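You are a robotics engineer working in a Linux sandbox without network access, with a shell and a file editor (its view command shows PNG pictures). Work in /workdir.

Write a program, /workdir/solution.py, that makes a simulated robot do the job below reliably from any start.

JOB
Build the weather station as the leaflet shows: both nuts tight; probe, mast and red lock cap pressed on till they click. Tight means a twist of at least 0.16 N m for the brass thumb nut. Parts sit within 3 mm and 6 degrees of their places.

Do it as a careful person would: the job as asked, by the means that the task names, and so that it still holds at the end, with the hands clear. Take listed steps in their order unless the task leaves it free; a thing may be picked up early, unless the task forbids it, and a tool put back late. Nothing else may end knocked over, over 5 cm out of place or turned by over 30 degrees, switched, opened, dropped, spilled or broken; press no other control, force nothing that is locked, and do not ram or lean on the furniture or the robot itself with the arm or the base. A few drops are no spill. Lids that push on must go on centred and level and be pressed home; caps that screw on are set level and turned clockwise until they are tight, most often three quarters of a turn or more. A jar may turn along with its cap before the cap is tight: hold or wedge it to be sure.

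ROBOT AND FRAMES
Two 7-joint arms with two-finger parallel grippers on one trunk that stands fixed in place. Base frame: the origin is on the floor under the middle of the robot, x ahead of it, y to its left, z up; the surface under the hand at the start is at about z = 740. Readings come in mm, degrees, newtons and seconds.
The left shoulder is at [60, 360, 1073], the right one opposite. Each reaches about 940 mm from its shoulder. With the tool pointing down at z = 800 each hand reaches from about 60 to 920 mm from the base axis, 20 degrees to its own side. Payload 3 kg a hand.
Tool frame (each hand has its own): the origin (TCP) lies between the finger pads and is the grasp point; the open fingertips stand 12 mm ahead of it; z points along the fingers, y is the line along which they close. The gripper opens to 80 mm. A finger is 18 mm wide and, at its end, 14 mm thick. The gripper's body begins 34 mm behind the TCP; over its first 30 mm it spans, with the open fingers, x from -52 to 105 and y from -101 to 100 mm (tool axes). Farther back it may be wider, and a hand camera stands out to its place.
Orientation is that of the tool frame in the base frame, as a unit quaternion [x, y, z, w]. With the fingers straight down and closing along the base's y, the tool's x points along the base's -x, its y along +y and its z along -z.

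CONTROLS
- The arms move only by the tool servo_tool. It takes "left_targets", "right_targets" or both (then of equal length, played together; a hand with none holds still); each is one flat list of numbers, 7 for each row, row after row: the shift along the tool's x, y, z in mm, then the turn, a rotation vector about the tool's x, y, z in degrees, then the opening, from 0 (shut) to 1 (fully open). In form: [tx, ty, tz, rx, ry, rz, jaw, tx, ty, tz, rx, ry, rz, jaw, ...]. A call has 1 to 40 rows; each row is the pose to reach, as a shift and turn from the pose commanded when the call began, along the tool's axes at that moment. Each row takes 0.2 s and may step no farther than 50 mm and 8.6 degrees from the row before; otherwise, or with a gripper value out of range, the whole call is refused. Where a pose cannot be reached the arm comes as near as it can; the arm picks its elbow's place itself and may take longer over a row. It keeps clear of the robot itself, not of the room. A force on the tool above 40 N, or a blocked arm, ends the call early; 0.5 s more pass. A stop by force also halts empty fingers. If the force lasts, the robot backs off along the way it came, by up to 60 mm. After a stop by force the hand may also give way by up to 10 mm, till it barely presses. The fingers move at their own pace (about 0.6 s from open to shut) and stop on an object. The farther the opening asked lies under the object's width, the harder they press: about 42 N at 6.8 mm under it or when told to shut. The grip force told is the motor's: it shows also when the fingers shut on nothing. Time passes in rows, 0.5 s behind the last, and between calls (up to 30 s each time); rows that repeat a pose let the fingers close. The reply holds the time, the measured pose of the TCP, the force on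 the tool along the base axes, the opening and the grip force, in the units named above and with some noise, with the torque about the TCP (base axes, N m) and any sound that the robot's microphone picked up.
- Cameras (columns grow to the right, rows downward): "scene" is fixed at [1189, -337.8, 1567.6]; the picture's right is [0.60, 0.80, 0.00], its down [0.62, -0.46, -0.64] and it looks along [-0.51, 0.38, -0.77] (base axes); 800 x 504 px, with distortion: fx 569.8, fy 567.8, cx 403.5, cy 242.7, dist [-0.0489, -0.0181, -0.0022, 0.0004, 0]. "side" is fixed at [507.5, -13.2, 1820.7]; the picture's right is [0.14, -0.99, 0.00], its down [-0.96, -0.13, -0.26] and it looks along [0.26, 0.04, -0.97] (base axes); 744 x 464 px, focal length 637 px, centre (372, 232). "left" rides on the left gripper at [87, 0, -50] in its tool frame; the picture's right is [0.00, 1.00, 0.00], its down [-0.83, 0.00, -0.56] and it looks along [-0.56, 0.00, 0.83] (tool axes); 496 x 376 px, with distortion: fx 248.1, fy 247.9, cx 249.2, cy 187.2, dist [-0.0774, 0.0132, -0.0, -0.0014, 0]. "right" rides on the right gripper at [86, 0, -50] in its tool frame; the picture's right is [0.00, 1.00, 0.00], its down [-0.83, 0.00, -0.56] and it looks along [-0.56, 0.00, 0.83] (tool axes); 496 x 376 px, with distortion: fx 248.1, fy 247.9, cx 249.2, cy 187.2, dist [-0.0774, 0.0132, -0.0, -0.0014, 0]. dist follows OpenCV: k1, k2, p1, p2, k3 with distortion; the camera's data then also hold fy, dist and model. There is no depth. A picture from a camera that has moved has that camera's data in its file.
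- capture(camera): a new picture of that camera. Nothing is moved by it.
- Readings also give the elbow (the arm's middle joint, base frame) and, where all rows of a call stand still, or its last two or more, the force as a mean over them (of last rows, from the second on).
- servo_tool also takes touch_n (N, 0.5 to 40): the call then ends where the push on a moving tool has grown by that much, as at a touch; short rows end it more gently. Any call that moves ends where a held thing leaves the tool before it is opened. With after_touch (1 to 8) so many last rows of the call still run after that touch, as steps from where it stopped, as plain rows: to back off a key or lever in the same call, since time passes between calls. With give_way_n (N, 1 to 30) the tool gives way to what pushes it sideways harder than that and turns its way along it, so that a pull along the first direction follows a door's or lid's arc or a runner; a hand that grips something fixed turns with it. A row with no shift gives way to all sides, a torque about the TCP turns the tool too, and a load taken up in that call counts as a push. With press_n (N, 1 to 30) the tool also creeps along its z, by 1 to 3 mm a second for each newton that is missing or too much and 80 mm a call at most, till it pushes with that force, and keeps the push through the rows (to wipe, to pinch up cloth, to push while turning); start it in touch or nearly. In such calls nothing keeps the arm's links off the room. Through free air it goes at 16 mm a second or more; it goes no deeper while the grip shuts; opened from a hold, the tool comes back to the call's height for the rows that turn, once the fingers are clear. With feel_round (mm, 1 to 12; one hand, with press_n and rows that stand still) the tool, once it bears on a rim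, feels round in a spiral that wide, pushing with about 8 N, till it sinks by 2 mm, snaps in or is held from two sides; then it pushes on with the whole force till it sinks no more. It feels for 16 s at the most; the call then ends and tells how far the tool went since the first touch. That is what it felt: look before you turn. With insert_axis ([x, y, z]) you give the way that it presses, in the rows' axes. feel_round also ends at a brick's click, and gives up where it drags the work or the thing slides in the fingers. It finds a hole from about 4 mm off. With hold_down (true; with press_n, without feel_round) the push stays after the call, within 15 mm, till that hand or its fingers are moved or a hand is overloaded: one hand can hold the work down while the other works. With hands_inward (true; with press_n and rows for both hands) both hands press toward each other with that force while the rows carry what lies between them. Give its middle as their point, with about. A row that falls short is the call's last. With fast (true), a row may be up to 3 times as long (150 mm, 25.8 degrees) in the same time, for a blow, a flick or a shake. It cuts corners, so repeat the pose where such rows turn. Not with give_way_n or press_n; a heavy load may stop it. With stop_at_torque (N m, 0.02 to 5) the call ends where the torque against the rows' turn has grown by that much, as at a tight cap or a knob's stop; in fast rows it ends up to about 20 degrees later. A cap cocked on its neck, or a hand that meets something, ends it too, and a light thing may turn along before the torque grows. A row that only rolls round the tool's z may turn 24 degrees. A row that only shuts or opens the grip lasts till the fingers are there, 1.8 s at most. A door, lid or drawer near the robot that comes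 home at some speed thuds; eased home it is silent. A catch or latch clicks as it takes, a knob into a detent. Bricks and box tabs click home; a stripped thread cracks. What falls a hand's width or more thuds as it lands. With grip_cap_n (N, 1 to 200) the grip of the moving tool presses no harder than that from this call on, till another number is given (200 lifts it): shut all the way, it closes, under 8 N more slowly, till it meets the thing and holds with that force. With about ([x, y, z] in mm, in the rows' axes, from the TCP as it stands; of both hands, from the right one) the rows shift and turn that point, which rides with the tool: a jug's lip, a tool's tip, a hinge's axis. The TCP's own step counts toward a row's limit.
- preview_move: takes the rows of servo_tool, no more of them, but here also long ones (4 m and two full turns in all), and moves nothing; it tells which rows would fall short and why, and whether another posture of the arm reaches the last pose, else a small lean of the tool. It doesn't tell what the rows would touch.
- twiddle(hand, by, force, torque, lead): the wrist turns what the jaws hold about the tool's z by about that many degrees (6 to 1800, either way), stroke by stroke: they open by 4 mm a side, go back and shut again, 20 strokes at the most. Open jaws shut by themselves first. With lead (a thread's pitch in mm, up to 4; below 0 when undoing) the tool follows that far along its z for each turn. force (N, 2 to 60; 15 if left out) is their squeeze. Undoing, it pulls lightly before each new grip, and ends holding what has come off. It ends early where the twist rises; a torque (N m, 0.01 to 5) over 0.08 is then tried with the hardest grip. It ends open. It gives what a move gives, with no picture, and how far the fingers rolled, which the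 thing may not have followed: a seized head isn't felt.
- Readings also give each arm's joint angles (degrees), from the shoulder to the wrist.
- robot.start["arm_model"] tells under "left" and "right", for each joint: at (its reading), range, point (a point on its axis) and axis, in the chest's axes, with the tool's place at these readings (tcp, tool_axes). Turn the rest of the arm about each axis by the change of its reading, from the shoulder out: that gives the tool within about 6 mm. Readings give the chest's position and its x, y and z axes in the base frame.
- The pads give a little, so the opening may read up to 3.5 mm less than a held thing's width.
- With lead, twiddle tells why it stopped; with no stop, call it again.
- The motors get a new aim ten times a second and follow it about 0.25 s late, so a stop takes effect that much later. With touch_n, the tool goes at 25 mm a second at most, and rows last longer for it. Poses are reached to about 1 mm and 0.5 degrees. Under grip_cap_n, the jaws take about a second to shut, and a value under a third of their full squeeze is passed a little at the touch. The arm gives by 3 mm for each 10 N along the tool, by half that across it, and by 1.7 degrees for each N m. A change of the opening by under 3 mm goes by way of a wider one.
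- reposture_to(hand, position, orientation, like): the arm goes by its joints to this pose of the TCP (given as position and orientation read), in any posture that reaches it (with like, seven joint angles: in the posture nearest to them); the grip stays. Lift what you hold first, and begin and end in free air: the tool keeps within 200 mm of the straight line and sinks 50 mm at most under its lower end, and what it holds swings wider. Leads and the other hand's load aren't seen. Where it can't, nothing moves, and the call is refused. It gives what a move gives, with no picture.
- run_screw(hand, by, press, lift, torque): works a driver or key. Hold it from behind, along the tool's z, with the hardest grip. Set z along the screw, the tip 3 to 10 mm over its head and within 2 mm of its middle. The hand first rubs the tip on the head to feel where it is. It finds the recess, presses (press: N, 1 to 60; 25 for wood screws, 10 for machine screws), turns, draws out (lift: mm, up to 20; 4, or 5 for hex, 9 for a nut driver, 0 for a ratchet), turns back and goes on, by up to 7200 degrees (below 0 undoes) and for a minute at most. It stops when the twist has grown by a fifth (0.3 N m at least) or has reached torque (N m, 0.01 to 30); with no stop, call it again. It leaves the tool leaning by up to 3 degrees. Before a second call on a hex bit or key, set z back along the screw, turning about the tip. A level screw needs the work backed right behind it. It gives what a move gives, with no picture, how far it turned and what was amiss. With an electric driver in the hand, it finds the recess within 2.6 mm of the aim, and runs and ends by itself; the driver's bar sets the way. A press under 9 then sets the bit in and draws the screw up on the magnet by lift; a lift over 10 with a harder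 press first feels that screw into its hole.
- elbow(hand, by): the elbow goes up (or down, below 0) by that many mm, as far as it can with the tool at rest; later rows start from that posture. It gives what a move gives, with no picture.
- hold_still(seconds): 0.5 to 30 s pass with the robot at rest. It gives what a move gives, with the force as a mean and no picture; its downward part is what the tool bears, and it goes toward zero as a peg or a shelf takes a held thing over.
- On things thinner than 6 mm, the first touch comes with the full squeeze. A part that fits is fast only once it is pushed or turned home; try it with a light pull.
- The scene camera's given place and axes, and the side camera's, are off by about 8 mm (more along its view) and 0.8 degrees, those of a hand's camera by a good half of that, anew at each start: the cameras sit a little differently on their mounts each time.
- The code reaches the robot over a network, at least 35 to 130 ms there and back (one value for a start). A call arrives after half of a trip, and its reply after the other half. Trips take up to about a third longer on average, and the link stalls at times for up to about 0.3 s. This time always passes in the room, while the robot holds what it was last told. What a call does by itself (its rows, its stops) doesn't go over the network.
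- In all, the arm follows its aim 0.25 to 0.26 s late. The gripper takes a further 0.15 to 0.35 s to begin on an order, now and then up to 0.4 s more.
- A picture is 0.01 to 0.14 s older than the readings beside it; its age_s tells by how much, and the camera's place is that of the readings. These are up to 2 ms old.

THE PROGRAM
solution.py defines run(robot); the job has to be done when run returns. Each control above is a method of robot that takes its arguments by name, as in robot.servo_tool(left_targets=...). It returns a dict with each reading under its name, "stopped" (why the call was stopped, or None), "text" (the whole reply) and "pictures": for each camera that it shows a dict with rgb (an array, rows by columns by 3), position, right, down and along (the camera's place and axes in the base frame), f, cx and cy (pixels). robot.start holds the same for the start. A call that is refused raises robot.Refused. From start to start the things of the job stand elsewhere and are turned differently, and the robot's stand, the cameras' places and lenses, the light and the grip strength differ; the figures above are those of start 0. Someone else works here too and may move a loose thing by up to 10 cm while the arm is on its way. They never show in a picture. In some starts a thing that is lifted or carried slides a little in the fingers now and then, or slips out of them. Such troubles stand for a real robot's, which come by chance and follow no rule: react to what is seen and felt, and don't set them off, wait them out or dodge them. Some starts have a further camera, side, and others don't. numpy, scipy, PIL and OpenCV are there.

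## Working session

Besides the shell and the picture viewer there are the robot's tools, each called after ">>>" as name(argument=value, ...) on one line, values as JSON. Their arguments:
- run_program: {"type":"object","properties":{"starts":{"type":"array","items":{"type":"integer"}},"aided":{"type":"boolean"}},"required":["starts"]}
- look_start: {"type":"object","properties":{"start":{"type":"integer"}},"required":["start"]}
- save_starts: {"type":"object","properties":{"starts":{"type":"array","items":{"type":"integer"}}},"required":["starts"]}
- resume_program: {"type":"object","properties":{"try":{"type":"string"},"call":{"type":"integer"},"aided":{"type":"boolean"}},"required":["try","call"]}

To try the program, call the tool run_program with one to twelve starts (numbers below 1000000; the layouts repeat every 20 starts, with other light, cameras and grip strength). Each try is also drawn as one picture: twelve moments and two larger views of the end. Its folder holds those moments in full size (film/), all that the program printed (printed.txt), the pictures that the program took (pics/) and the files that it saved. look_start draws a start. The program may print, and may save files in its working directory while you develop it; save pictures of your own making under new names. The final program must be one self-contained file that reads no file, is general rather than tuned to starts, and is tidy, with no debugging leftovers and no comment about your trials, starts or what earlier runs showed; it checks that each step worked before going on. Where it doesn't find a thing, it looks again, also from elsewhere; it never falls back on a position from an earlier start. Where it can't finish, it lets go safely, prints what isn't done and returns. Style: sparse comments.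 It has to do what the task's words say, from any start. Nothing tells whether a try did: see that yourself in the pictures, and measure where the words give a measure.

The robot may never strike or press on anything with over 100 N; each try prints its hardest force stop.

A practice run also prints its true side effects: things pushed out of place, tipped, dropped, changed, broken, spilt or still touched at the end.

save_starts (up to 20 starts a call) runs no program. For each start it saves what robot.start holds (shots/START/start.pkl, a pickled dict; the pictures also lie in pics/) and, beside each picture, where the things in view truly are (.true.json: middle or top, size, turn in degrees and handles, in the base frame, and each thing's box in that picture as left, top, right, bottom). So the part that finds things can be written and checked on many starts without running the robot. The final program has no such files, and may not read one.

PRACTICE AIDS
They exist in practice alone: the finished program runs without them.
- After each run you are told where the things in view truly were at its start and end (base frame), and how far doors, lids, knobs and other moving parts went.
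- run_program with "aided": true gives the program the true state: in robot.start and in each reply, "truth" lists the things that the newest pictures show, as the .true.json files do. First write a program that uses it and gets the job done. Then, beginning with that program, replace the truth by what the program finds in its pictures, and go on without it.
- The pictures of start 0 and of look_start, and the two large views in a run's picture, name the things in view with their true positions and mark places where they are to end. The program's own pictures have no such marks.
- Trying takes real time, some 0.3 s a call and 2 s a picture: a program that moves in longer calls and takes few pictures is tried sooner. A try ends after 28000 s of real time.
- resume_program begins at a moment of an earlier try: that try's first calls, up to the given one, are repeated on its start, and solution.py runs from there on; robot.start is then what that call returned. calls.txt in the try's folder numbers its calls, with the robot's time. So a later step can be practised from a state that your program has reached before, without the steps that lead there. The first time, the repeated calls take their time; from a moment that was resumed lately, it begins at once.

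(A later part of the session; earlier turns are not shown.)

```bash
cd /workdir; cat src/c_view.py
```

```text
# ---------------------------------------------------------------- pictures

def camera_pose(picture):
    pose = frame(picture['position'])
    axes = np.array([picture['right'], picture['down'], picture['along']]).T
    pose[:3, :3] = Rotation.from_matrix(axes).as_matrix()
    return pose


class Camera:
    """A hand camera: its given mount, and the correction found by calibration."""

    def __init__(self, mount):
        self.mount = mount
        self.grey = None
        self.correct(np.zeros(9))

    def correct(self, fix):
        self.fix = fix      # shift, turn, then cx, cy and f
        self.offset = frame(fix[:3], fix[3:6])


class View:
    def __init__(self, picture, camera, tool, opening):
        self.camera = camera
        self.tool = tool
        self.given = tool @ camera.mount
        self.fingers = [Part('finger', pose, FINGER) for pose in finger_poses(self.tool, opening)]
        self.focal = np.array([picture['f'], picture.get('fy', picture['f'])], float)
        self.centre = np.array([picture['cx'], picture['cy']]) - 0.5
        self.dist = np.array(picture.get('dist', [0] * 5), float)
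        self.rgb = cv2.GaussianBlur(np.asarray(picture['rgb'], np.float32), (0, 0), 0.7)
        self.size = np.array(self.rgb.shape[1::-1])
        if camera.grey is None:
            camera.grey = np.median(self.rgb[50:240, 60:-60].reshape(-1, 3), 0)
        soft = np.log(cv2.GaussianBlur(self.rgb, (0, 0), 0.6) + 20)
        gx, gy = (cv2.Sobel(soft, -1, dx, 1 - dx) / 8 for dx in (1, 0))
        xx, yy, xy = (gx * gx).sum(2), (gy * gy).sum(2), (gx * gy).sum(2)
        scale = cv2.dilate(xx + yy, np.ones((5, 5))) + 0.04 ** 2
        self.grain = np.dstack([xx - yy, 2 * xy]) / scale[..., None]

    @property
    def pose(self):
        return self.given @ self.camera.offset

    @property
    def eye(self):
        return self.pose[:3, 3]

    def project(self, points):
        pose, fix = self.pose, self.camera.fix
        local = (points - pose[:3, 3]) @ pose[:3, :3]
        depth = np.maximum(local[..., 2], 1)
        x, y = (local[..., 0] / depth).clip(-2, 2), (local[..., 1] / depth).clip(-2, 2)
        k1, k2, p1, p2, _ = self.dist
        r2 = np.minimum(x * x + y * y, 2.5)
        gain = 1 + k1 * r2 + k2 * r2 * r2
        flat = np.stack([x * gain + 2 * p1 * x * y + p2 * (r2 + 2 * x * x),
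                         y * gain + 2 * p2 * x * y + p1 * (r2 + 2 * y * y)], -1)
        return flat * (self.focal + fix[8]) + self.centre + fix[6:8]

    def sample(self, image, pixels):
        columns, rows = np.rint(pixels).astype(int).clip(0, self.size - 1).T
        return image[rows.T, columns.T]

    def tint(self, colour, pixels):
        logs = np.log(self.sample(self.rgb, pixels) / self.camera.grey + 0.08)
        return COLOURS[colour][0](logs[..., 0] - logs[..., 1], logs[..., 1] - logs[..., 2], logs.max(-1))

    def sees(self, points, things=()):
        """Which points lie in the picture, behind neither the hand nor the things."""
        pixels = self.project(points)
        eye = self.eye
        seen = ((pixels > 4) & (pixels < self.size - [5, 16])).all(1)
        seen &= (points - eye) @ self.pose[:3, 2] > 15
        if not seen.any():
            return seen
        blockers = self.fingers + list(things)
        sight = points[seen] - eye
        towards = np.array([thing.middle for thing in blockers]) - eye
        aside = (towards ** 2).sum(1) - ((sight @ towards.T) ** 2 / (sight ** 2).sum(1)[:, None]).max(0)
        for thing, squared in zip(blockers, aside):
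            if squared < (thing.shape.radius + 2) ** 2:
                back = inv(thing.pose)
                margin = 1.5 if thing.kind == 'finger' else -0.4
                seen[seen] = ~thing.shape.hides(moved(back, points[seen]), moved(back, eye), margin)
        return seen

    def outline(self, part, things=()):
        """The part's visible edge points, their normals in the picture and their lengths in pixels."""
        edges = part.shape.outline(moved(inv(part.pose), self.eye))
        points = moved(part.pose, edges[:, :3])
        seen = self.sees(points, [part] + [t for t in things if t is not part])
        points, edges = points[seen], edges[seen]
        run = (self.project(points + 0.1 * edges[:, 3:6] @ part.pose[:3, :3].T) - self.project(points)) * 10
        length = norm(run, axis=1) + 1e-9
        return points, run[:, ::-1] * [1, -1] / length[:, None], length * edges[:, 6]

    def edge_match(self, points, normals, weights):
        """How well edges of the picture run along the points; these may come in batches."""
        double = np.c_[normals[:, 0] ** 2 - normals[:, 1] ** 2, 2 * normals[:, 0] * normals[:, 1]]
        match = (self.sample(self.grain, self.project(points)) * double).sum(-1)
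        return match @ weights

    def blurred_without(self, things):
        """A copy for a rough search, less the edges that the known things explain."""
        known = np.zeros(self.grain.shape[:2], np.uint8)
        for thing in things:
            for pixel in np.rint(self.project(self.outline(thing, things)[0])).astype(int):
                cv2.circle(known, pixel.tolist(), 2, 1, -1)
            for solid in thing.shape.solids:
                points = moved(thing.pose, solid.cloud)
                if solid.colour and ((points - self.eye) @ self.pose[:3, 2]).min() > 15:
                    cv2.polylines(known, [cv2.convexHull(np.rint(self.project(points)).astype(np.int32))], True, 1, 5)
        twin = copy.copy(self)
        twin.grain = cv2.GaussianBlur(self.grain * (1 - 0.9 * known[..., None]), (0, 0), 1.5)
        return twin

    def find_edges(self, pixels, normals, reach):
        """The distance along each normal to the best edge within reach, and its contrast."""
        steps = np.arange(-np.ceil(reach) - 1.5, np.ceil(reach) + 1.6, 0.5)
        line = (pixels[:, None] + normals[:, None] * steps[:, None]).astype(np.float32)
        profile = cv2.remap(self.rgb, line[..., 0], line[..., 1], cv2.INTER_CUBIC,
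                            borderMode=cv2.BORDER_REPLICATE)
        slope = norm(profile[:, 2:] - profile[:, :-2], axis=2)
        left, mid, right = slope[:, :-2], slope[:, 1:-1], slope[:, 2:]
        steps = steps[2:-2]
        contrast = mid * ((mid >= left) & (mid > right)) / (profile[:, 2:-2].mean(2) + 20)
        best = np.arange(len(pixels)), np.argmax(np.sqrt(contrast) * np.exp(-0.5 * (steps / reach) ** 2), 1)
        bend = np.minimum(left[best] - 2 * mid[best] + right[best], -1e-6)
        return steps[best[1]] + (0.25 * (left[best] - right[best]) / bend).clip(-0.5, 0.5), contrast[best]


FLAT = np.eye(6)[[0, 1, 5]]     # freedoms: shifts in mm, then turns in degrees, along the base axes
SLIDE = np.eye(6)[:2]
FREE = np.eye(6)
FIX_SPREAD = np.array([6, 6, 6, 0.7, 0.7, 0.7, 1.5, 1.5, 1.0])


class Body:
    """Parts that move as one during a fit; each row of freedoms is a motion of one expected spread."""

    def __init__(self, parts, freedoms):
        self.parts = parts
        self.freedoms = np.asarray(freedoms, float).reshape(-1, 6)
        self.travel = np.zeros(len(self.freedoms))

    def step(self, amounts):
        self.travel += amounts
        motion = amounts @ self.freedoms
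        change = nudged(self.parts[0].pose, motion[:3], motion[3:]) @ inv(self.parts[0].pose)
        for part in self.parts:
            part.pose = change @ part.pose


def fit(views, bodies, things=(), reaches=(3, 2, 1.5, 1.5), camera=None, rise=0.0):
    """Moves the bodies until their outlines lie on the pictures' edges; returns the share that do.

    With a camera, its correction is fitted as well, and the bodies' common height within about rise.
    """
    ends = np.cumsum([0] + [len(body.freedoms) for body in bodies])
    share = 0.0
    for reach in reaches:
        rows, misses, weights = [], [], []
        for view, (i, body) in itertools.product(views, enumerate(bodies)):
            for part in body.parts:
                points, normals, lengths = view.outline(part, things)
                if len(points) < 4:
                    continue
                pixels = view.project(points)
                miss, contrast = view.find_edges(pixels, normals, reach)
                pull = np.stack([((view.project(points + 0.05 * axis) - pixels) * normals).sum(1) * 20
                                 for axis in np.eye(3)], 1)
                swing = np.radians(np.cross(points - body.parts[0].position, pull))
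                row = np.zeros((len(points), ends[-1] + (10 if camera else 0)))
                row[:, ends[i]:ends[i + 1]] = np.c_[pull, swing] @ body.freedoms.T
                if camera:
                    axes = view.pose[:3, :3]
                    zoom = ((pixels - view.centre) / view.focal * normals).sum(1)
                    row[:, -10:-1] = FIX_SPREAD * np.c_[
                        -pull @ axes, -np.radians(np.cross(points - view.eye, pull)) @ axes, normals, zoom]
                    row[:, -1] = pull[:, 2] * rise
                rows.append(row)
                misses.append(np.where(contrast > 0.04, miss, 99))
                weights.append(np.c_[lengths, np.minimum(lengths, 3) * np.minimum(contrast / 0.2, 1)])
        if not rows:
            return 0.0
        rows, misses, (lengths, weights) = np.vstack(rows), np.concatenate(misses), np.vstack(weights).T
        prior = np.concatenate([body.travel for body in bodies]
                               + ([camera.fix / FIX_SPREAD, [0]] if camera else []))
        step = np.zeros(len(prior))
        for _ in range(6):
            trust = weights / (1 + ((misses - rows @ step) / (0.2 + reach / 4)) ** 2) ** 2
            step = np.linalg.solve(rows.T @ (rows * trust[:, None]) + np.eye(len(step)),
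                                   rows.T @ (trust * misses) - prior)
        for i, body in enumerate(bodies):
            body.step(step[ends[i]:ends[i + 1]])
        if camera:
            camera.correct(camera.fix + step[-10:-1] * FIX_SPREAD)
            for part in (part for body in bodies for part in body.parts):
                part.pose = nudged(part.pose, step[-1] * rise * UP)
        share = lengths @ (np.abs(misses - rows @ step) < 1.0) / lengths.sum()
    return share


def hunt(views, parts, span, things=(), pitch=1.0, yaws=(0,), plane=None, heights=(0,)):
    """Slides and turns the parts in the plane to where their outlines match best; returns the match."""
    plane = at(*parts[0].position) if plane is None else plane
    steps = np.arange(-span, span + pitch / 2, pitch)
    shifts = box(steps, steps, heights) @ plane[:3, :3].T
    start = [part.pose for part in parts]
    best, best_change = -1.0, np.eye(4)
    for yaw in yaws:
        change = plane @ at(yaw=yaw) @ inv(plane)
        for part, pose in zip(parts, start):
            part.pose = change @ pose
        match, length = np.zeros(len(shifts)), 0.0
        for view in views:
            points, normals, lengths = map(np.concatenate, zip(*[view.outline(p, [*parts, *things]) for p in parts]))
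            if lengths.sum() > 25:
                some = slice(None, None, 1 + len(points) // 120)
                weights = lengths[some] * lengths.sum() / lengths[some].sum()
                match += view.edge_match(points[some] + shifts[:, None], normals[some], weights)
                length += lengths.sum()
        if length and match.max() / length > best:
            best, best_change = match.max() / length, frame(shifts[match.argmax()]) @ change
    for part, pose in zip(parts, start):
        part.pose = best_change @ pose
    return best


def calibrate(camera, views, parts, rise):
    """Corrects the camera's mount from views of the same parts; returns the change in their height."""
    sightings = []
    for view, (i, part) in itertools.product(views, enumerate(parts)):
        trial = Part(part.kind, part.pose)
        if view.sees(part.middle[None])[0] and hunt([view], [trial], 20) > 0.35:
            sightings.append((view, i, part.middle, view.project(trial.middle)))
    if len(sightings) < 8:
        raise Trouble('too few parts in view to calibrate the camera')

    def misses(x):
        camera.correct(np.r_[x[:3], np.zeros(6)])
        shifts = np.c_[x[4:].reshape(-1, 2), np.full(len(parts), x[3] * rise / 8)]
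        return np.concatenate([view.project(middle + shifts[i]) - pixel for view, i, middle, pixel in sightings]
                              + [x / 8])

    height = parts[0].position[2]
    x = least_squares(misses, np.zeros(4 + 2 * len(parts)), loss='soft_l1').x
    x = least_squares(misses, x, loss='cauchy').x
    camera.correct(np.r_[x[:3], np.zeros(6)])
    for part, shift in zip(parts, x[4:].reshape(-1, 2)):
        part.pose = nudged(part.pose, (*shift, x[3] * rise / 8))
    share = fit(views, [Body([part], FLAT * 5) for part in parts], parts, (4, 3, 2, 1.5, 1.5), camera, rise)
    if share < 0.5:
        raise Trouble('the camera could not be calibrated')
    return parts[0].position[2] - height


def likeness(views, parts, things=()):
    """How well the pictures show the parts where they are posed, 0 to 1; None if they are out of sight."""
    matched = length = 0.0
    tints = {}
    for view, part in itertools.product(views, parts):
        points, normals, lengths = view.outline(part, [*parts, *things])
        matched += view.edge_match(points, normals, lengths) if len(points) else 0
        length += lengths.sum()
        for solid in (solid for solid in part.shape.solids if solid.colour and len(parts) < 3):
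            some = slice(None, None, 1 + len(solid.skin) // 120)
            points = moved(part.pose, solid.skin[some])
            sight = view.eye - points
            points = points[(solid.normals[some] @ part.pose[:3, :3].T * sight).sum(1) > 0.5 * norm(sight, axis=1)]
            points = points[view.sees(points, [*parts, *things])]
            tints.setdefault(solid.colour, []).extend(view.tint(solid.colour, view.project(points)))
    if length < 40:
        return None
    if any(len(values) > 4 and np.percentile(values, 60) < COLOURS[colour][1] for colour, values in tints.items()):
        return 0.0
    return matched / length


def spots(view, part, middle, reach, things, count):
    """Poses about middle, turned and slid from the part's, where its colour stands out in its shape."""
    colour = part.shape.solids[0].colour
    centre = moved(part.pose, part.shape.middles[0])
    pieces = [moved(part.pose, s.cloud) - centre for s in part.shape.solids if s.colour == colour]
    whole = np.vstack(pieces)
    pitch = np.clip(part.shape.radius / 14, 2, 4)
    half = int(norm(whole[:, :2], axis=1).max() / pitch) + 5
    aim = (view.eye + 180 * view.pose[:3, 2])[:2]
    low, high = np.maximum(np.subtract(middle, reach), aim - 190), np.minimum(np.add(middle, reach), aim + 190)
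    if (low >= high).any():
        return []
    xs, ys = (np.arange(a - half * pitch, b + half * pitch, pitch) for a, b in zip(low, high))
    grid = box(xs, ys, (centre[2],))
    seen = view.sees(grid + (grid - view.eye) / 2, things).reshape(len(xs), -1).astype(np.float32)
    tint = view.tint(colour, view.project(grid)).reshape(seen.shape).astype(np.float32) * seen
    if tilt_of(part.pose) % 175 > 5:
        yaws = np.arange(0, 360, 10)
    else:
        yaws = np.arange(0, 1 if part.kind == 'hub' else PERIOD.get(part.kind, 1), 10)
    scores = []
    for yaw in yaws:
        inside = np.zeros((2 * half + 1,) * 2, np.float32)
        for piece in pieces:
            corners = np.rint(moved(at(yaw=yaw), piece)[:, 1::-1] / pitch).astype(np.int32) + half
            cv2.fillConvexPoly(inside, cv2.convexHull(corners), 1)
        means = []
        for mask in (inside, cv2.dilate(inside, np.ones((7, 7))) - inside):
            total, cover = (cv2.filter2D(image, -1, mask / mask.sum(), borderType=cv2.BORDER_CONSTANT)
                            for image in (tint, seen))
            means.append(np.where(cover > 0.3, total / (np.abs(cover) + 1e-6), np.nan))
        scores.append(np.nan_to_num(means[0] - means[1]))
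    score, turn = np.max(scores, 0), np.argmax(scores, 0)
    score[:half] = score[-half:] = score[:, :half] = score[:, -half:] = 0
    poses = []
    while len(poses) < count and score.max() > 0.1:
        i, j = np.unravel_index(score.argmax(), score.shape)
        poses.append(at(xs[i], ys[j], 0, yaws[turn[i, j]]) @ at(*-centre[:2]) @ part.pose)
        score[np.hypot(xs[:, None] - xs[i], ys - ys[j]) < max(16, 0.8 * np.ptp(whole, axis=0)[:2].min())] = 0
    return poses


def overlaps(part, things):
    core = moved(part.pose, np.vstack([part.shape.middles[:1], part.shape.cloud[::4]]))
    return any(thing.shape.gap(moved(inv(thing.pose), core)) < -2.5 for thing in things)


def find(views, kind, rest, middle, reach, things, count=1):
    """Candidates (likeness, part) for count parts of that kind lying as rest does, best first."""
    in_holder = kind in HOLDERS and kind != 'bearing' and tilt_of(rest) < 5
    found = []
    for view in views:
        sure = [part for score, part in found if score > 0.35]
        if len(sure) >= count:
            break
        for pose in spots(view, Part(kind, rest), middle, reach, [*things, *sure], count - len(sure) + 2):
            parts = [Part(kind, pose)]
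            parts += [holder_of(parts[0])] if in_holder else []
            if kind == 'hub':
                hunt([view], parts, 6, things, yaws=range(0, 120, 5))
            elif kind in PERIOD or tilt_of(rest) > 5:
                hunt([view], parts, 9, things, 1.5, range(-9, 10, 3))
            else:
                hunt([view], parts, 20 if in_holder else 3 if kind == 'bearing' else 8, things)
            if (likeness([view], parts, things) or 0) > 0.15:
                fit(views, [Body(parts, FLAT * 4)], things, (3, 1.5))
                score = likeness(views, parts, things) or 0.0
                rivals = [item for item in found if overlaps(parts[0], [item[1]])]
                if score > max([0.15] + [item[0] for item in rivals]) and not overlaps(parts[0], things):
                    found = [item for item in found if item not in rivals] + [(score, parts[0])]
    return sorted(found, key=lambda item: -item[0])


def resting_poses(kind):
    """The ways in which a part lies on a level surface at height 0."""
    x, y, z = np.eye(3)
    downs = {'plate': (-z, z), 'roof': (-z, z), 'cup': (-y, y), 'hub': (-z,), 'probe': (x,), 'mast': (x, -z),
             'cap': (-z, x, z), 'nut': (-z, x, unit(x - z))}.get(kind, (-z, x))
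    cloud = SHAPES[kind].cloud
    faces = ConvexHull(cloud).equations
    poses = []
    for down in downs:
        if kind in PERIOD:
            down = max(faces[faces[:, :3] @ down > 0.92], key=lambda face: face[:3] @ cloud.mean(0) + face[3])[:3]
        axis = np.cross(down, -UP) + 1e-6 * x
        pose = frame(turn=unit(axis) * np.degrees(np.arccos(np.clip(-down[2], -1, 1))))
        poses.append(nudged(pose, -moved(pose, cloud)[:, 2].min() * UP))
    return poses


def turned(part, turn):
    """The part's pose after a turn about its middle, along its own axes."""
    return part.pose @ frame(part.shape.middle, turn) @ frame(-part.shape.middle)


def tumble(views, part, board, things):
    """Tips and shifts the part, in ever smaller steps, for as long as its outline matches better."""
    def settle(trial, span, pitch):
        rise = -clearance(board, trial)
        heights = np.arange(max(rise - 1, -2 * span), max(rise, 0) + 2 * span, pitch)
        return hunt(views, [trial], span, things, pitch, heights=heights)

    best = settle(part, 12, 2.4)
    axes = np.eye(3)[:3 if part.kind in PERIOD else 2]
    for angle in np.array([1, 1, 0.5, 0.5, 0.25]) * min(28, 900 / part.shape.radius):
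        for axis in axes:
            for trial in [Part(part.kind, turned(part, axis * angle * way)) for way in (1, -1)]:
                score = settle(trial, 4, 2)
                if score > best:
                    best, part.pose = score, trial.pose


def tidy_pose(part):
    """Of the poses that a symmetric part cannot be told apart in, the one that is easiest to plan with."""
    pose = part.pose
    if part.kind in REVERSIBLE and pose[2, 2] < 0:
        pose = pose @ frame((0, 0, REVERSIBLE[part.kind]), (180, 0, 0))
    if part.kind not in PERIOD:
        pose = pose @ at(yaw=np.degrees(np.arctan2(pose[2, 1], pose[2, 0])))
    return pose


def oddities(views, board, middle, reach, things, count):
    """Points about middle where the views show edges that nothing known explains."""
    steps = np.arange(-reach, reach, 4)
    grid = box(middle[0] + steps, middle[1] + steps, (0,))
    grid[:, 2] = ground(board, grid) + 7
    total = cover = 0
    for view in views:
        seen = (view.sees(grid, things) & on_table(board, grid)).reshape(len(steps), -1).astype(np.float32)
        edges = norm(view.sample(view.grain, view.project(grid)), axis=1).reshape(seen.shape)
        total = total + cv2.GaussianBlur(edges * seen, (0, 0), 2)
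        cover = cover + cv2.GaussianBlur(seen, (0, 0), 2)
    score, points = (total / (cover + 0.6)).ravel(), []
    while len(points) < count and score.max() > 0.03:
        points.append(grid[score.argmax()])
        score[norm(grid - points[-1], axis=1) < 28] = 0
    return points


def lies_freely(part, board, things):
    """Whether the part rests on something without sinking into anything."""
    cloud = part.cloud()
    propped = any(thing.shape.gap(moved(inv(thing.pose), cloud)) < 3 for thing in things)
    return (-3 < clearance(board, part) < (200 if propped else 3) and not overlaps(part, things)
            and on_table(board, cloud.mean(0)))


def rough_poses(views, rough, kind, middle, reach, board, things):
    """Yields resting poses of the kind, fitted loosely to whatever stands out about middle."""
    shape, rests = SHAPES[kind], resting_poses(kind)
    lying = Part(kind, nudged(rests[0], board[2, 3] * UP))
    points = [moved(pose, shape.middles[0]) for view in views for pose in spots(view, lying, middle, reach, things, 3)]
    points += oddities(rough, board, middle, reach, things, 5) if shape.radius < 50 else []
    for (i, point), rest in itertools.product(enumerate(points), rests):
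        if on_table(board, point) and all(norm((point - other)[:2]) > 9 for other in points[:i]):
            plane = at(*point[:2], ground(board, point))
            for quarter in range(0, PERIOD.get(kind, 1) if abs(rest[2, 2]) > 0.99 else 360, 90):
                part = Part(kind, plane @ at(*-moved(rest, shape.middles[0])[:2]) @ rest)
                yaws = range(quarter, quarter + 90, 15 if shape.radius < 50 else 9)
                hunt(rough, [part], 12, things, 3, yaws, plane, (0, 7, 14))
                yield part.pose


def find_fallen(views, kind, middle, reach, board, things, guesses=(), shelves=()):
    """The (likeness, part) that best shows a part of that kind lying in any way about middle.

    Shelves are points on other things that it may have landed on.
    """
    rough = [view.blurred_without([*things, Part('board', board, BOARD_RIM)]) for view in views]
    poses = [*guesses, *rough_poses(views, rough, kind, middle, reach, board, things)]
    for shelf in shelves:
        poses += rough_poses([], rough, kind, shelf[:2], 64, at_height(board, shelf[2]), things)
    starts = [Part(kind, pose) for pose in poses]
    scores = [hunt(rough, [part], 3, things, 1.5, (-5, 0, 5), at(*moved(part.pose, part.shape.middles[0])), (0, 3, 6))
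              for part in starts]
    say('    starts', len(starts), [(round(float(scores[i]), 2), starts[i].middle.round().tolist()) for i in np.argsort(scores)[::-1][:5]])  # DEV
    tried, found = [], [(0.0, None)]
    for start in (starts[i] for i in np.argsort(scores)[::-1]):
        if len(tried) < 8 and all(apart(start.pose, pose) > 25 for pose in tried) and likeness(views, [start], things):
            tried.append(start.pose)
            for flip in (0, 180) if kind in LOUVRES else (0,):
                part = Part(kind, turned(start, (flip, 0, 0)))
                tumble(rough, part, board, things)
                start.pose = part.pose = tidy_pose(part)
                fit(views, [Body([part], FREE * [3, 3, 3, 6, 6, 6])], things)
                part.pose = tidy_pose(part)
                if lies_freely(part, board, things):
                    found.append((likeness(views, [part], things) or 0.0, part))
                say('    try', round(likeness(views, [part], things) or 0, 2), part.middle.round(), round(tilt_of(part.pose)), round(clearance(board, part), 1), found[-1][1] is part)  # DEV
    return max(found, key=lambda item: item[0])


def find_threaded(views, kind, seats, entry, things):
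    """The (likeness, part) that best shows a part of that kind on one of the seats, or caught on the way down."""
    trials = [Part(kind, nudged(seat, height * UP)) for seat in seats for height in np.arange(0, entry + 3, 3)]
    part = max(trials, key=lambda trial: hunt(views, [trial], 1, things))
    fit(views, [Body([part], FREE * [1, 1, 2, 4, 4, 2])], things)
    return likeness(views, [part], things) or 0.0, part
```

```bash
cd /workdir; cat src/d_arm.py src/e_plan.py
```

```text
# ---------------------------------------------------------------- the arms

FLANGE, WRIST_OFFSET = 207.0, 88.0
OPEN_WIDE, OPEN_SLIGHTLY = 16, 7        # beyond the width of a part


class Arm:
    def __init__(self, robot, side):
        self.robot = robot
        self.side = side
        self.sign = 1 if side == 'left' else -1
        self.shoulder = np.array([60.0, 360.0 * self.sign, 1073.0])
        self.clicked = False
        self.rest = tool_pose((480, 340 * self.sign, 1020))
        self.load = None        # the part in the fingers
        self.hold = None        # its pose in the tool frame
        self.width = None       # the opening when it was gripped
        self.read(robot.start)
        self.aim = self.pose
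        self.jaw = min(self.opening, 80.0)
        self.camera = Camera(inv(self.pose) @ camera_pose(robot.start['pictures'][side]))

    def read(self, reply):
        self.pose = frame(reply[self.side + '_position'])
        self.pose[:3, :3] = Rotation.from_quat(reply[self.side + '_orientation']).as_matrix()
        self.force = np.array(reply[self.side + '_ft_force'])
        self.moment = np.array(reply[self.side + '_moment'])
        self.opening = reply[self.side + '_opening']
        self.elbow = np.array(reply[self.side + '_elbow'])
        self.stopped = reply['stopped'] or ''
        heard = ' '.join(line for line in reply['text'].splitlines() if line.startswith('heard'))
        self.clicked |= 'snap' in heard or 'click' in heard
        self.reply = reply  # DEV
        if self.load:
            self.load.pose = self.pose @ self.hold

    def call(self, tool, **arguments):
        try:
            self.read(getattr(self.robot, tool)(**arguments))
        except self.robot.Refused as refusal:
            raise Trouble(f'a move of the {self.side} hand was refused: {refusal}') from None

    def check_load(self):
        if self.load and self.opening < self.width - max(3, self.width / 8):
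            kind, self.load = self.load.kind, None
            raise Trouble(f'the {kind} slipped out of the fingers')

    def outward(self, tool):
        """The way from the wrist's centre to the fingers' axis."""
        return unit(across(tool[:3, 3] - self.shoulder, tool[:3, 2]))

    def wrist(self, tool):
        return tool[:3, 3] - FLANGE * tool[:3, 2] - WRIST_OFFSET * self.outward(tool)

    def stretch(self, tool):
        return norm(self.wrist(tool) - self.shoulder)

    def twist(self, tool):
        """The clockwise roll of the wrist from the middle of its range."""
        x, y = self.outward(tool) @ tool[:3, :2]
        return wrap(np.degrees(np.arctan2(y, -x)) - 45 * self.sign)

    def reaches(self, tool):
        bend = unit(self.wrist(tool) - self.shoulder) @ tool[:3, 2]
        return 300 < self.stretch(tool) < 718 and abs(self.twist(tool)) < 148 and bend < 0.93

    def line(self, start, goal, step=40.0):
        """Poses from start to goal that roll the wrist the way round that its range allows."""
        axis = np.cross(start[:3, 2], goal[:3, 2])
        swing = unit(axis) * np.degrees(np.arctan2(norm(axis), start[:3, 2] @ goal[:3, 2]))
        roll = self.twist(goal) - self.twist(start)
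        roll += wrap(yaw_of(inv(nudged(start, turn=swing)) @ goal) - roll)
        shift = goal[:3, 3] - start[:3, 3]
        count = int(max(norm(shift) / step, np.hypot(roll, norm(swing)) / 7.5)) + 1
        return [nudged(start, shift * s, swing * s) @ at(yaw=roll * s) for s in np.arange(1, count + 1) / count]

    def follow(self, poses, jaw=None, **options):
        """Plays the poses as rows; False if the call was stopped on the way."""
        self.jaw = self.jaw if jaw is None else jaw
        while poses:
            rows = []
            for pose in poses[:40]:
                relative = inv(self.aim) @ pose
                if norm(turn_of(relative)) > 130:
                    break
                rows.append([*relative[:3, 3], *turn_of(relative), self.jaw / 80])
            played, poses = [self.aim] + poses[:len(rows)], poses[len(rows):]
            self.call('servo_tool', **{self.side + '_targets': np.ravel(rows).tolist()}, **options)
            log(self, 'servo', played[-1], len(rows), options)  # DEV
            self.aim = played[-1]
            if "on the row's line" in self.stopped:
                fine = [a @ frame(step[:3, 3] * s, turn_of(step) * s) for a, b in zip(played, played[1:])
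                        for step in [inv(a) @ b] for s in np.linspace(0, 1, int(3 * apart(a, b)) + 2)]
                self.aim = min(fine, key=lambda pose: apart(pose, self.pose))
            elif self.stopped or 'press_n' in options or apart(self.aim, self.pose) > 15:
                self.aim = self.pose
            self.check_load()
            if self.stopped:
                return False
        return True

    def resync(self):
        """Calls that yield to forces move the commanded pose; in free air it lies close to the measured one."""
        error = inv(self.pose) @ self.aim
        self.aim = self.pose @ frame(limited(error[:3, 3], 1.2), limited(turn_of(error), 0.6))

    def move(self, goal, jaw=None, step=40.0, pause=0, **options):
        return self.follow(self.line(self.aim, goal, step) + [goal] * pause, jaw, **options)

    def shift(self, offset, **options):
        return self.move(nudged(self.aim, offset), **options)

    def approach(self, goal, **options):
        """Moves to a goal nearby, allowing for the error that the servo shows here."""
        self.resync()
        return self.move(nudged(goal, 0.6 * (self.aim - self.pose)[:3, 3]), pause=1, **options)

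    def trim(self, goal, within, axes=(1, 1, 1)):
        for _ in range(3):
            miss = (goal[:3, 3] - self.pose[:3, 3]) * axes
            if norm(miss) < within:
                break
            self.shift(miss * 0.8, pause=1)

    def settle(self, goal):
        self.approach(goal, step=15)
        self.trim(goal, 0.6, (1, 1, 0))

    def grip(self, jaw):
        self.follow([self.aim] * 3, jaw)

    def let_go(self):
        self.load = None
        self.grip(min(self.opening + OPEN_SLIGHTLY + 1, 80))

    def resting(self):
        return apart(self.aim, self.rest) < 20

    def press(self, force, rows=5, **options):
        down = (self.aim[:3, :3].T @ -UP).tolist()
        self.follow([self.aim] * rows, press_n=force, insert_axis=down, **options)

    def roll(self, angle, step=24.0, **options):
        """Turns clockwise about the fingers' axis."""
        count = int(abs(angle) / (step - 0.1)) + 1
        return self.follow([self.aim @ at(yaw=angle * (i + 1) / count) for i in range(count)], **options)

    def tuck_elbow(self):
        """Raises an elbow that has swung outwards, where it would sweep the wall as the arm folds."""
        line = unit(self.wrist(self.pose) - self.shoulder)
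        swing = unit(across(self.elbow - self.shoulder, line)) @ unit(np.cross(UP, line))
        if swing * self.sign > 0.25:
            self.call('elbow', hand=self.side, by=150)
            log(self, 'elbow', self.aim, 0, {'elbow': round(swing, 2)})  # DEV

    def look(self):
        for _ in range(3):
            reply = self.robot.capture(camera=self.side)
            picture = reply['pictures'][self.side]
            view = View(picture, self.camera, self.pose, self.opening)
            keep(self, view, apart(view.given, camera_pose(picture)), reply)  # DEV
            if apart(view.given, camera_pose(picture)) < 2.5:
                break
            self.call('hold_still', seconds=0.5)
        return view


# ---------------------------------------------------------------- room to move

SIDE = 545.0    # the hands stay within this of the robot's middle, clear of the walls
PAD = 7.0       # the point of the pads that grips lies this far ahead of the TCP
Grip = collections.namedtuple('Grip', 'pose width')
Grasp = collections.namedtuple('Grasp', 'arm pose width')       # the pose of the tool in the part's frame

# The part is taken, passed on at the meeting pose if there is one, and let go this high over its place.
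Plan = collections.namedtuple('Plan', 'take meeting put place release')

# A part is fitted by its first grip; the others serve to pass it from hand to hand.
LOUVRE_GRIPS = [Grip(at(x, 0, 6 if x else 8), 58) for x in (0, -27, 27)]
GRIPS = {
    'plate': LOUVRE_GRIPS,
    'roof': LOUVRE_GRIPS,
    'nut': [Grip(at(z=8), 22.5)],
    'probe': [Grip(at(z=33.5), 15), Grip(at(z=6), 15)],
    'mast': [Grip(at(z=33), 17.6), Grip(at(z=6), 17.6)],
    'bearing': [Grip(at(z=4.5), 22)],
    'hub': [Grip(at(z=8), 51.5)],
    'cup': [Grip(at(z=8), 12), Grip(frame((46.5, -1.5, 7), (90, 0, 0)), 35.3)],
    'cap': [Grip(at(z=19), 15), Grip(at(z=3), 15)],
}
LEANS = range(-174, 181, 6)
STAND_OFF = 70.0


def way_out(tool):
    """Upwards, as far as the fingers on both sides allow."""
    return unit(across(UP, tool[:3, 1]))


class Room:
    """What the hands must keep clear of: the things, the ground, and the leaflet sloping up behind the kit."""

    def __init__(self, things, board=at(z=-1000), back=np.inf):
        self.cloud = np.vstack([np.zeros((0, 3))] + [thing.cloud() for thing in things])
        self.board = board
        self.back = back

    def near(self, pose, radius):
        return moved(inv(pose), self.cloud[((self.cloud - pose[:3, 3]) ** 2).sum(1) < radius ** 2])

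    def over_ground(self, points):
        return points[:, 2] - ground(self.board, points)

    def for_fingers(self, tool, jaw):
        local = self.near(tool, 95)
        local[:, 1] = np.abs(local[:, 1]) - jaw / 2
        lowest = min(self.over_ground(moved(pose, FINGER.cloud)).min() for pose in finger_poses(tool, jaw))
        return min(FINGER.gap(local), lowest)

    def for_palm(self, arm, tool):
        palm = moved(tool, PALM.cloud[::3])
        height = palm[:, 2] - self.board[2, 3]
        wrist = arm.wrist(tool)
        behind = min(norm(self.cloud - wrist, axis=1).min(initial=200), wrist[2] - self.board[2, 3]) - 70
        return min(PALM.gap(self.near(tool, 260)), height.min(), behind, SIDE - np.abs(palm[:, 1]).max(),
                   (self.back + 0.62 * height - palm[:, 0]).min() + 6)

    def for_part(self, part, pose):
        return min(part.shape.gap(self.near(pose, part.shape.radius * 2 + 30)),
                   self.over_ground(moved(pose, part.shape.cloud)).min())

    def allows(self, arm, tool, jaw, margin, finger_margin=1.5):
        return self.for_fingers(tool, jaw) >= finger_margin and self.for_palm(arm, tool) >= margin

    def allows_lifting(self, arm, tool, jaw, margin, finger_margin=1.5, out=UP):
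        return all(self.allows(arm, nudged(tool, out * min(up, 45) + UP * max(up - 45, 0)), jaw, margin, finger_margin)
                   for up in (0, 12, 28, 50, 80, 115, 150))

    def allows_passing(self, arm, tool, jaw):
        if arm.load and self.for_part(arm.load, tool @ arm.hold) < 12:
            return False
        return self.allows(arm, tool, jaw, 14, 12)


def effort(arm, tool):
    aside = tool[:3, 2] @ unit(np.cross(UP, tool[:3, 3] - arm.shoulder))
    return ((max(arm.stretch(tool) - 690, 0) / 5) ** 2 + abs(arm.twist(tool) + 30 * arm.sign) / 15
            + (180 - tilt_of(tool)) / 4 + 10 * abs(aside))


def can_work(arm, tool, steepness):
    """Whether the arm can come down on the pose, its fingers sloping down that much and closing about level."""
    return (-tool[2, 2] > steepness and abs(tool[2, 1]) < 0.45
            and arm.reaches(tool) and arm.reaches(nudged(tool, 50 * UP)))


def lifts(tool):
    """Shifts of the tool, upwards but along its own axes, after which the pads still hold what they would have."""
    x, _, z = way_out(tool) @ tool[:3, :3]
    return [(lift, (round(x * lift, 1), 0, round(z * lift, 1))) for lift in (0, 1.5, 3, 4.5, 6) if z * lift > -4.7]


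def free_spots(part, grasp, room, yaws=(0,)):
    """Yields poses, the roomiest first, to put the held part down in, lying as it does now."""
    points = moved(room.board, box(range(-400, 401, 25), range(-110, 111, 22), (0,)))
    tall = room.cloud[room.cloud[:, 2] > room.board[2, 3] + 40]
    space, headroom = (cKDTree(cloud[:, :2]).query(points[:, :2])[0] for cloud in (room.cloud, tall))
    space -= part.shape.radius
    worth = np.minimum(space, 40) + np.minimum(headroom, 150) / 2 - norm(points - part.position, axis=1) / 15
    worth -= np.maximum(norm((points - grasp.arm.shoulder)[:, :2], axis=1) - 720, 0) / 3
    worth[space < 5] = -np.inf
    lying = nudged(part.pose, -np.r_[part.middle[:2], part.cloud()[:, 2].min()])
    while worth.max() > -np.inf:
        point = points[worth.argmax()]
        worth[norm(points - point, axis=1) < 40] = -np.inf
        for yaw in yaws:
            tool = at(*point, yaw) @ lying @ grasp.pose
            if (grasp.arm.reaches(tool) and grasp.arm.stretch(tool) < 700
                    and room.allows_lifting(grasp.arm, nudged(tool, 3 * UP), grasp.width + OPEN_WIDE, 3)):
                yield at(*point, yaw) @ lying


class Planner:
    """Finds the easiest way to take a part to one of the places.

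    Before and after are the rooms with and without the part; whim varies the choice after a failure.
    """

    def __init__(self, arms, part, places, before, after, whim=0):
        self.arms, self.part, self.places, self.before, self.after = arms, part, places, before, after
        self.grips = GRIPS[part.kind]
        self.yaws = (0, 180) if part.kind in (*LOUVRES, 'cup') else range(-180, 180, 15)
        chance = np.random.default_rng(whim)
        self.luck = functools.cache(lambda *key: chance.uniform(0, 3 * whim))
        self.grasp = functools.cache(self.grasp)
        self.can_take = functools.cache(self.can_take)
        self.release_height = functools.cache(self.release_height)

    def plan(self):
        margins = (4,) if self.part.kind == 'plate' else (8, 3)
        for method, margin in itertools.product((self.direct, self.handover), margins):
            plan = method(margin)
            if plan:
                return plan
        return None

    def grasp(self, grip, yaw, lean, shift=(0, 0, 0)):
        return self.grips[grip].pose @ tool_pose((0, 0, 0), yaw, lean) @ at(z=-PAD) @ frame(shift)

    def headings(self, arm, pose, grip, lean, steepness):
        """The (cost, yaw) with which the arm gets at the part at that pose."""
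        tools = ((yaw, pose @ self.grasp(grip, yaw, lean)) for yaw in self.yaws)
        return [(effort(arm, tool) + 40 * abs(tool[2, 1]) + self.luck(arm, grip, yaw, lean), yaw)
                for yaw, tool in tools if can_work(arm, tool, steepness)]

    def picks(self, arm, grip, lean):
        return [(cost + 2 * lift, yaw, shift) for cost, yaw in self.headings(arm, self.part.pose, grip, lean, 0.62)
                for lift, shift in lifts(self.part.pose @ self.grasp(grip, yaw, lean))]

    def can_take(self, arm, grip, yaw, lean, shift, margin):
        tool = self.part.pose @ self.grasp(grip, yaw, lean, shift)
        width = self.grips[grip].width
        return (self.after.for_fingers(tool, width) >= 1.5 and self.before.for_fingers(tool, width + 3) >= 0
                and self.before.allows_lifting(arm, tool, width + OPEN_WIDE, margin, out=way_out(tool)))

    def release_height(self, arm, place, yaw, lean, shift, margin):
        """How far over its place the part has to be let go; only plates may slide down the rest of the way."""
        tool = self.places[place] @ self.grasp(0, yaw, lean, shift)
        for height in range(0, 70, 3) if self.part.kind == 'plate' else (0,):
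            if self.after.allows_lifting(arm, nudged(tool, height * UP), self.grips[0].width + OPEN_SLIGHTLY, margin):
                return height
        return None

    def direct(self, margin):
        options = []
        for arm, lean in itertools.product(self.arms, LEANS):
            picks = self.picks(arm, 0, lean)
            for place, pose in enumerate(self.places if picks else ()):
                options += [(a + b + 8 * (lean < 0), arm.side, arm, lean, shift, yaw, place, put_yaw)
                            for b, put_yaw in self.headings(arm, pose, 0, lean, -0.15) for a, yaw, shift in picks
                            if (yaw - put_yaw) % PERIOD.get(self.part.kind, 15) == 0]
        for cost, _, arm, lean, shift, yaw, place, put_yaw in sorted(options):
            if self.can_take(arm, 0, yaw, lean, shift, margin):
                release = self.release_height(arm, place, put_yaw, lean, shift, margin)
                if release is not None:
                    grasp = Grasp(arm, self.grasp(0, yaw, lean, shift), self.grips[0].width)
                    say('direct', arm.side, 'lean', lean, 'lift', norm(shift), 'yaw', yaw, put_yaw, 'release', release, 'cost', cost)  # DEV
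                    return Plan(grasp, None, grasp, self.places[place] @ at(yaw=put_yaw - yaw), release)
        return None

    def takes(self, arm, margin):
        """The easiest (cost, grasp) for picking the part up by one of its other grips."""
        options = sorted((cost, grip, yaw, lean, shift) for grip in range(1, len(self.grips)) for lean in LEANS[1::2]
                         for cost, yaw, shift in self.picks(arm, grip, lean))
        chosen = {}
        for cost, grip, yaw, lean, shift in options:
            if len(chosen) < 16 and (grip, yaw // 60, lean) not in chosen and self.can_take(arm, grip, yaw, lean, shift, margin):
                chosen[grip, yaw // 60, lean] = cost, Grasp(arm, self.grasp(grip, yaw, lean, shift), self.grips[grip].width)
        return chosen.values()

    def puts(self, arm, margin):
        """The (cost, grasp, place, release) for fitting the part, the best for each grasp."""
        period = PERIOD.get(self.part.kind, 15)
        for lean, yaw in itertools.product(LEANS, (yaw for yaw in self.yaws if yaw % 90 == 0)):
            options = sorted((cost + 2 * lift, place, put_yaw, shift) for place, pose in enumerate(self.places)
                             for cost, put_yaw in self.headings(arm, pose, 0, lean, 0.5) if (yaw - put_yaw) % period == 0
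                             for lift, shift in lifts(self.grasp(0, yaw, lean)))
            for cost, place, put_yaw, shift in options:
                release = self.release_height(arm, place, put_yaw, lean, shift, margin)
                if release is not None:
                    grasp = Grasp(arm, self.grasp(0, yaw, lean, shift), self.grips[0].width)
                    yield cost + release / 4, grasp, self.places[place] @ at(yaw=put_yaw - yaw), release
                    break

    def hands_gap(self, take, put):
        if Room([Part(self.part.kind, at())]).for_fingers(put.pose, put.width + 3) < 0:
            return 0.0
        giver = Room(hand_parts(take.pose, take.width + OPEN_WIDE))
        return min(3 * giver.for_fingers(put.pose, put.width + OPEN_WIDE), PALM.gap(giver.near(put.pose, 260)))

    def handover(self, margin):
        turns = [frame(turn=turn) for turn in Rotation.random(900, random_state=0).as_rotvec(degrees=True)]

        @functools.cache
        def efforts(arm, pose):
            tools = [nudged(turn, (660, 0, 900)) @ np.reshape(pose, (4, 4)) for turn in turns]
            return np.array([effort(arm, tool) if tool[2, 2] < 0.1 and tool[1, 2] * arm.sign < 0.1
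                             and arm.reaches(tool) and abs(arm.twist(tool)) < 125 else np.inf for tool in tools])

        options = []
        for giver, taker in (self.arms, self.arms[::-1]):
            takes = self.takes(giver, margin)
            for (b, put, place, release), (a, take) in itertools.product(self.puts(taker, margin) if takes else (), takes):
                gap = self.hands_gap(take, put)
                if gap > 10:
                    costs = efforts(giver, tuple(take.pose.flat)) + efforts(taker, tuple(put.pose.flat))
                    options += [(a + b + costs[i] - gap, Plan(take, turns[i], put, place, release))
                                for i in np.argsort(costs)[:4] if np.isfinite(costs[i])]
        for cost, plan in sorted(options, key=lambda item: item[0])[:40]:
            meeting = self.meeting(plan)
            if meeting is not None:
                say('handover', plan.take.arm.side, 'cost', cost, 'gap', self.hands_gap(plan.take, plan.put), 'at', meeting[:3, 3], (meeting @ plan.take.pose)[:3, 2], (meeting @ plan.put.pose)[:3, 2])  # DEV
                return plan._replace(meeting=meeting)
        return None

    def meeting(self, plan):
        """The lowest place over the mat where both hands have room for the part, turned as planned."""
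        for take, put in ((plan.take, plan.put), (plan.put, plan.take)):
            other = Room(hand_parts(plan.meeting @ take.pose, take.width + OPEN_WIDE))
            for up in range(0, 200, 25):
                tool = nudged(plan.meeting @ put.pose @ at(z=-STAND_OFF), up * UP)
                if min(other.for_fingers(tool, put.width + OPEN_WIDE), PALM.gap(other.near(tool, 260))) < 15:
                    return None
        for height, ahead, aside in itertools.product(range(60, 300, 30), (-60, -95), (-170, 170, -240, 240, -90, 90, 0)):
            pose = nudged(plan.meeting, moved(self.after.board, np.array([aside, ahead, height])))
            tools = [(grasp.arm, pose @ grasp.pose @ at(z=-back))
                     for grasp in (plan.take, plan.put) for back in (0, STAND_OFF)]
            if (all(arm.reaches(tool) and arm.stretch(tool) < 690 for arm, tool in tools)
                    and self.after.for_part(self.part, pose) > 20
                    and all(self.after.allows_lifting(arm, tool, 80, 20, 20) for arm, tool in tools)):
                return pose
        return None

    def any_grasps(self):
        """Yields grasps across whatever of the part the fingers can get round, the best first."""
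        centre, cloud = moved(self.part.pose, self.part.shape.middles[0]), self.part.cloud()
        options = []
        for yaw, lean, offset in itertools.product(range(0, 360, 10), range(-48, 49, 12), (0, -8, 8, -25, 25)):
            tool = tool_pose(centre, yaw, lean) @ at(offset, 0, -PAD)
            x, y, z = moved(inv(tool), cloud).T
            held = (np.abs(x) < 9) & (z > -6) & (z < 12)
            if held.sum() < 20 or not 6 < np.ptp(y[held]) < 62:
                continue
            low, high = y[held].min(), y[held].max()
            skew = max(x[held & near].min() - x[held & far].max()
                       for near, far in itertools.permutations((y < low + 1, y > high - 1)))
            if skew < 0.25 * (high - low):
                tool = tool @ at(0, (low + high) / 2)
                options += [(effort(arm, tool) + (high - low + abs(offset)) / 2 + 3 * max(skew, 0) + 2 * lift
                             + self.luck(arm, yaw), arm, tool @ frame(shift), high - low)
                            for arm in self.arms if can_work(arm, tool, 0.62) for lift, shift in lifts(tool)]
        for _, arm, tool, width in sorted(options, key=lambda item: item[0]):
            if (self.after.for_fingers(tool, width) >= 0.5
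                    and self.after.allows_lifting(arm, tool, width + OPEN_WIDE, 3, 0.5)):
                yield Grasp(arm, inv(self.part.pose) @ tool, width)

    def aside(self):
        """A plan that only takes the part to a free spot, and turns it so that it can be fitted from there."""
        for grasp in itertools.islice(self.any_grasps(), 2):
            spots = list(itertools.islice(free_spots(self.part, grasp, self.after, (0, 60, -60, 120, -120, 180)), 10))
            for spot in spots:
                if Planner(self.arms, Part(self.part.kind, tidy_pose(Part(self.part.kind, spot))), self.places,
                           self.after, self.after).plan():
                    say('aside', grasp.arm.side, grasp.width, spot[:3, 3])  # DEV
                    return Plan(grasp, None, None, spot, 0)
            if spots:
                say('aside', 'blind', grasp.arm.side, grasp.width, spots[0][:3, 3])  # DEV
                return Plan(grasp, None, None, spots[0], 0)
        return None
```

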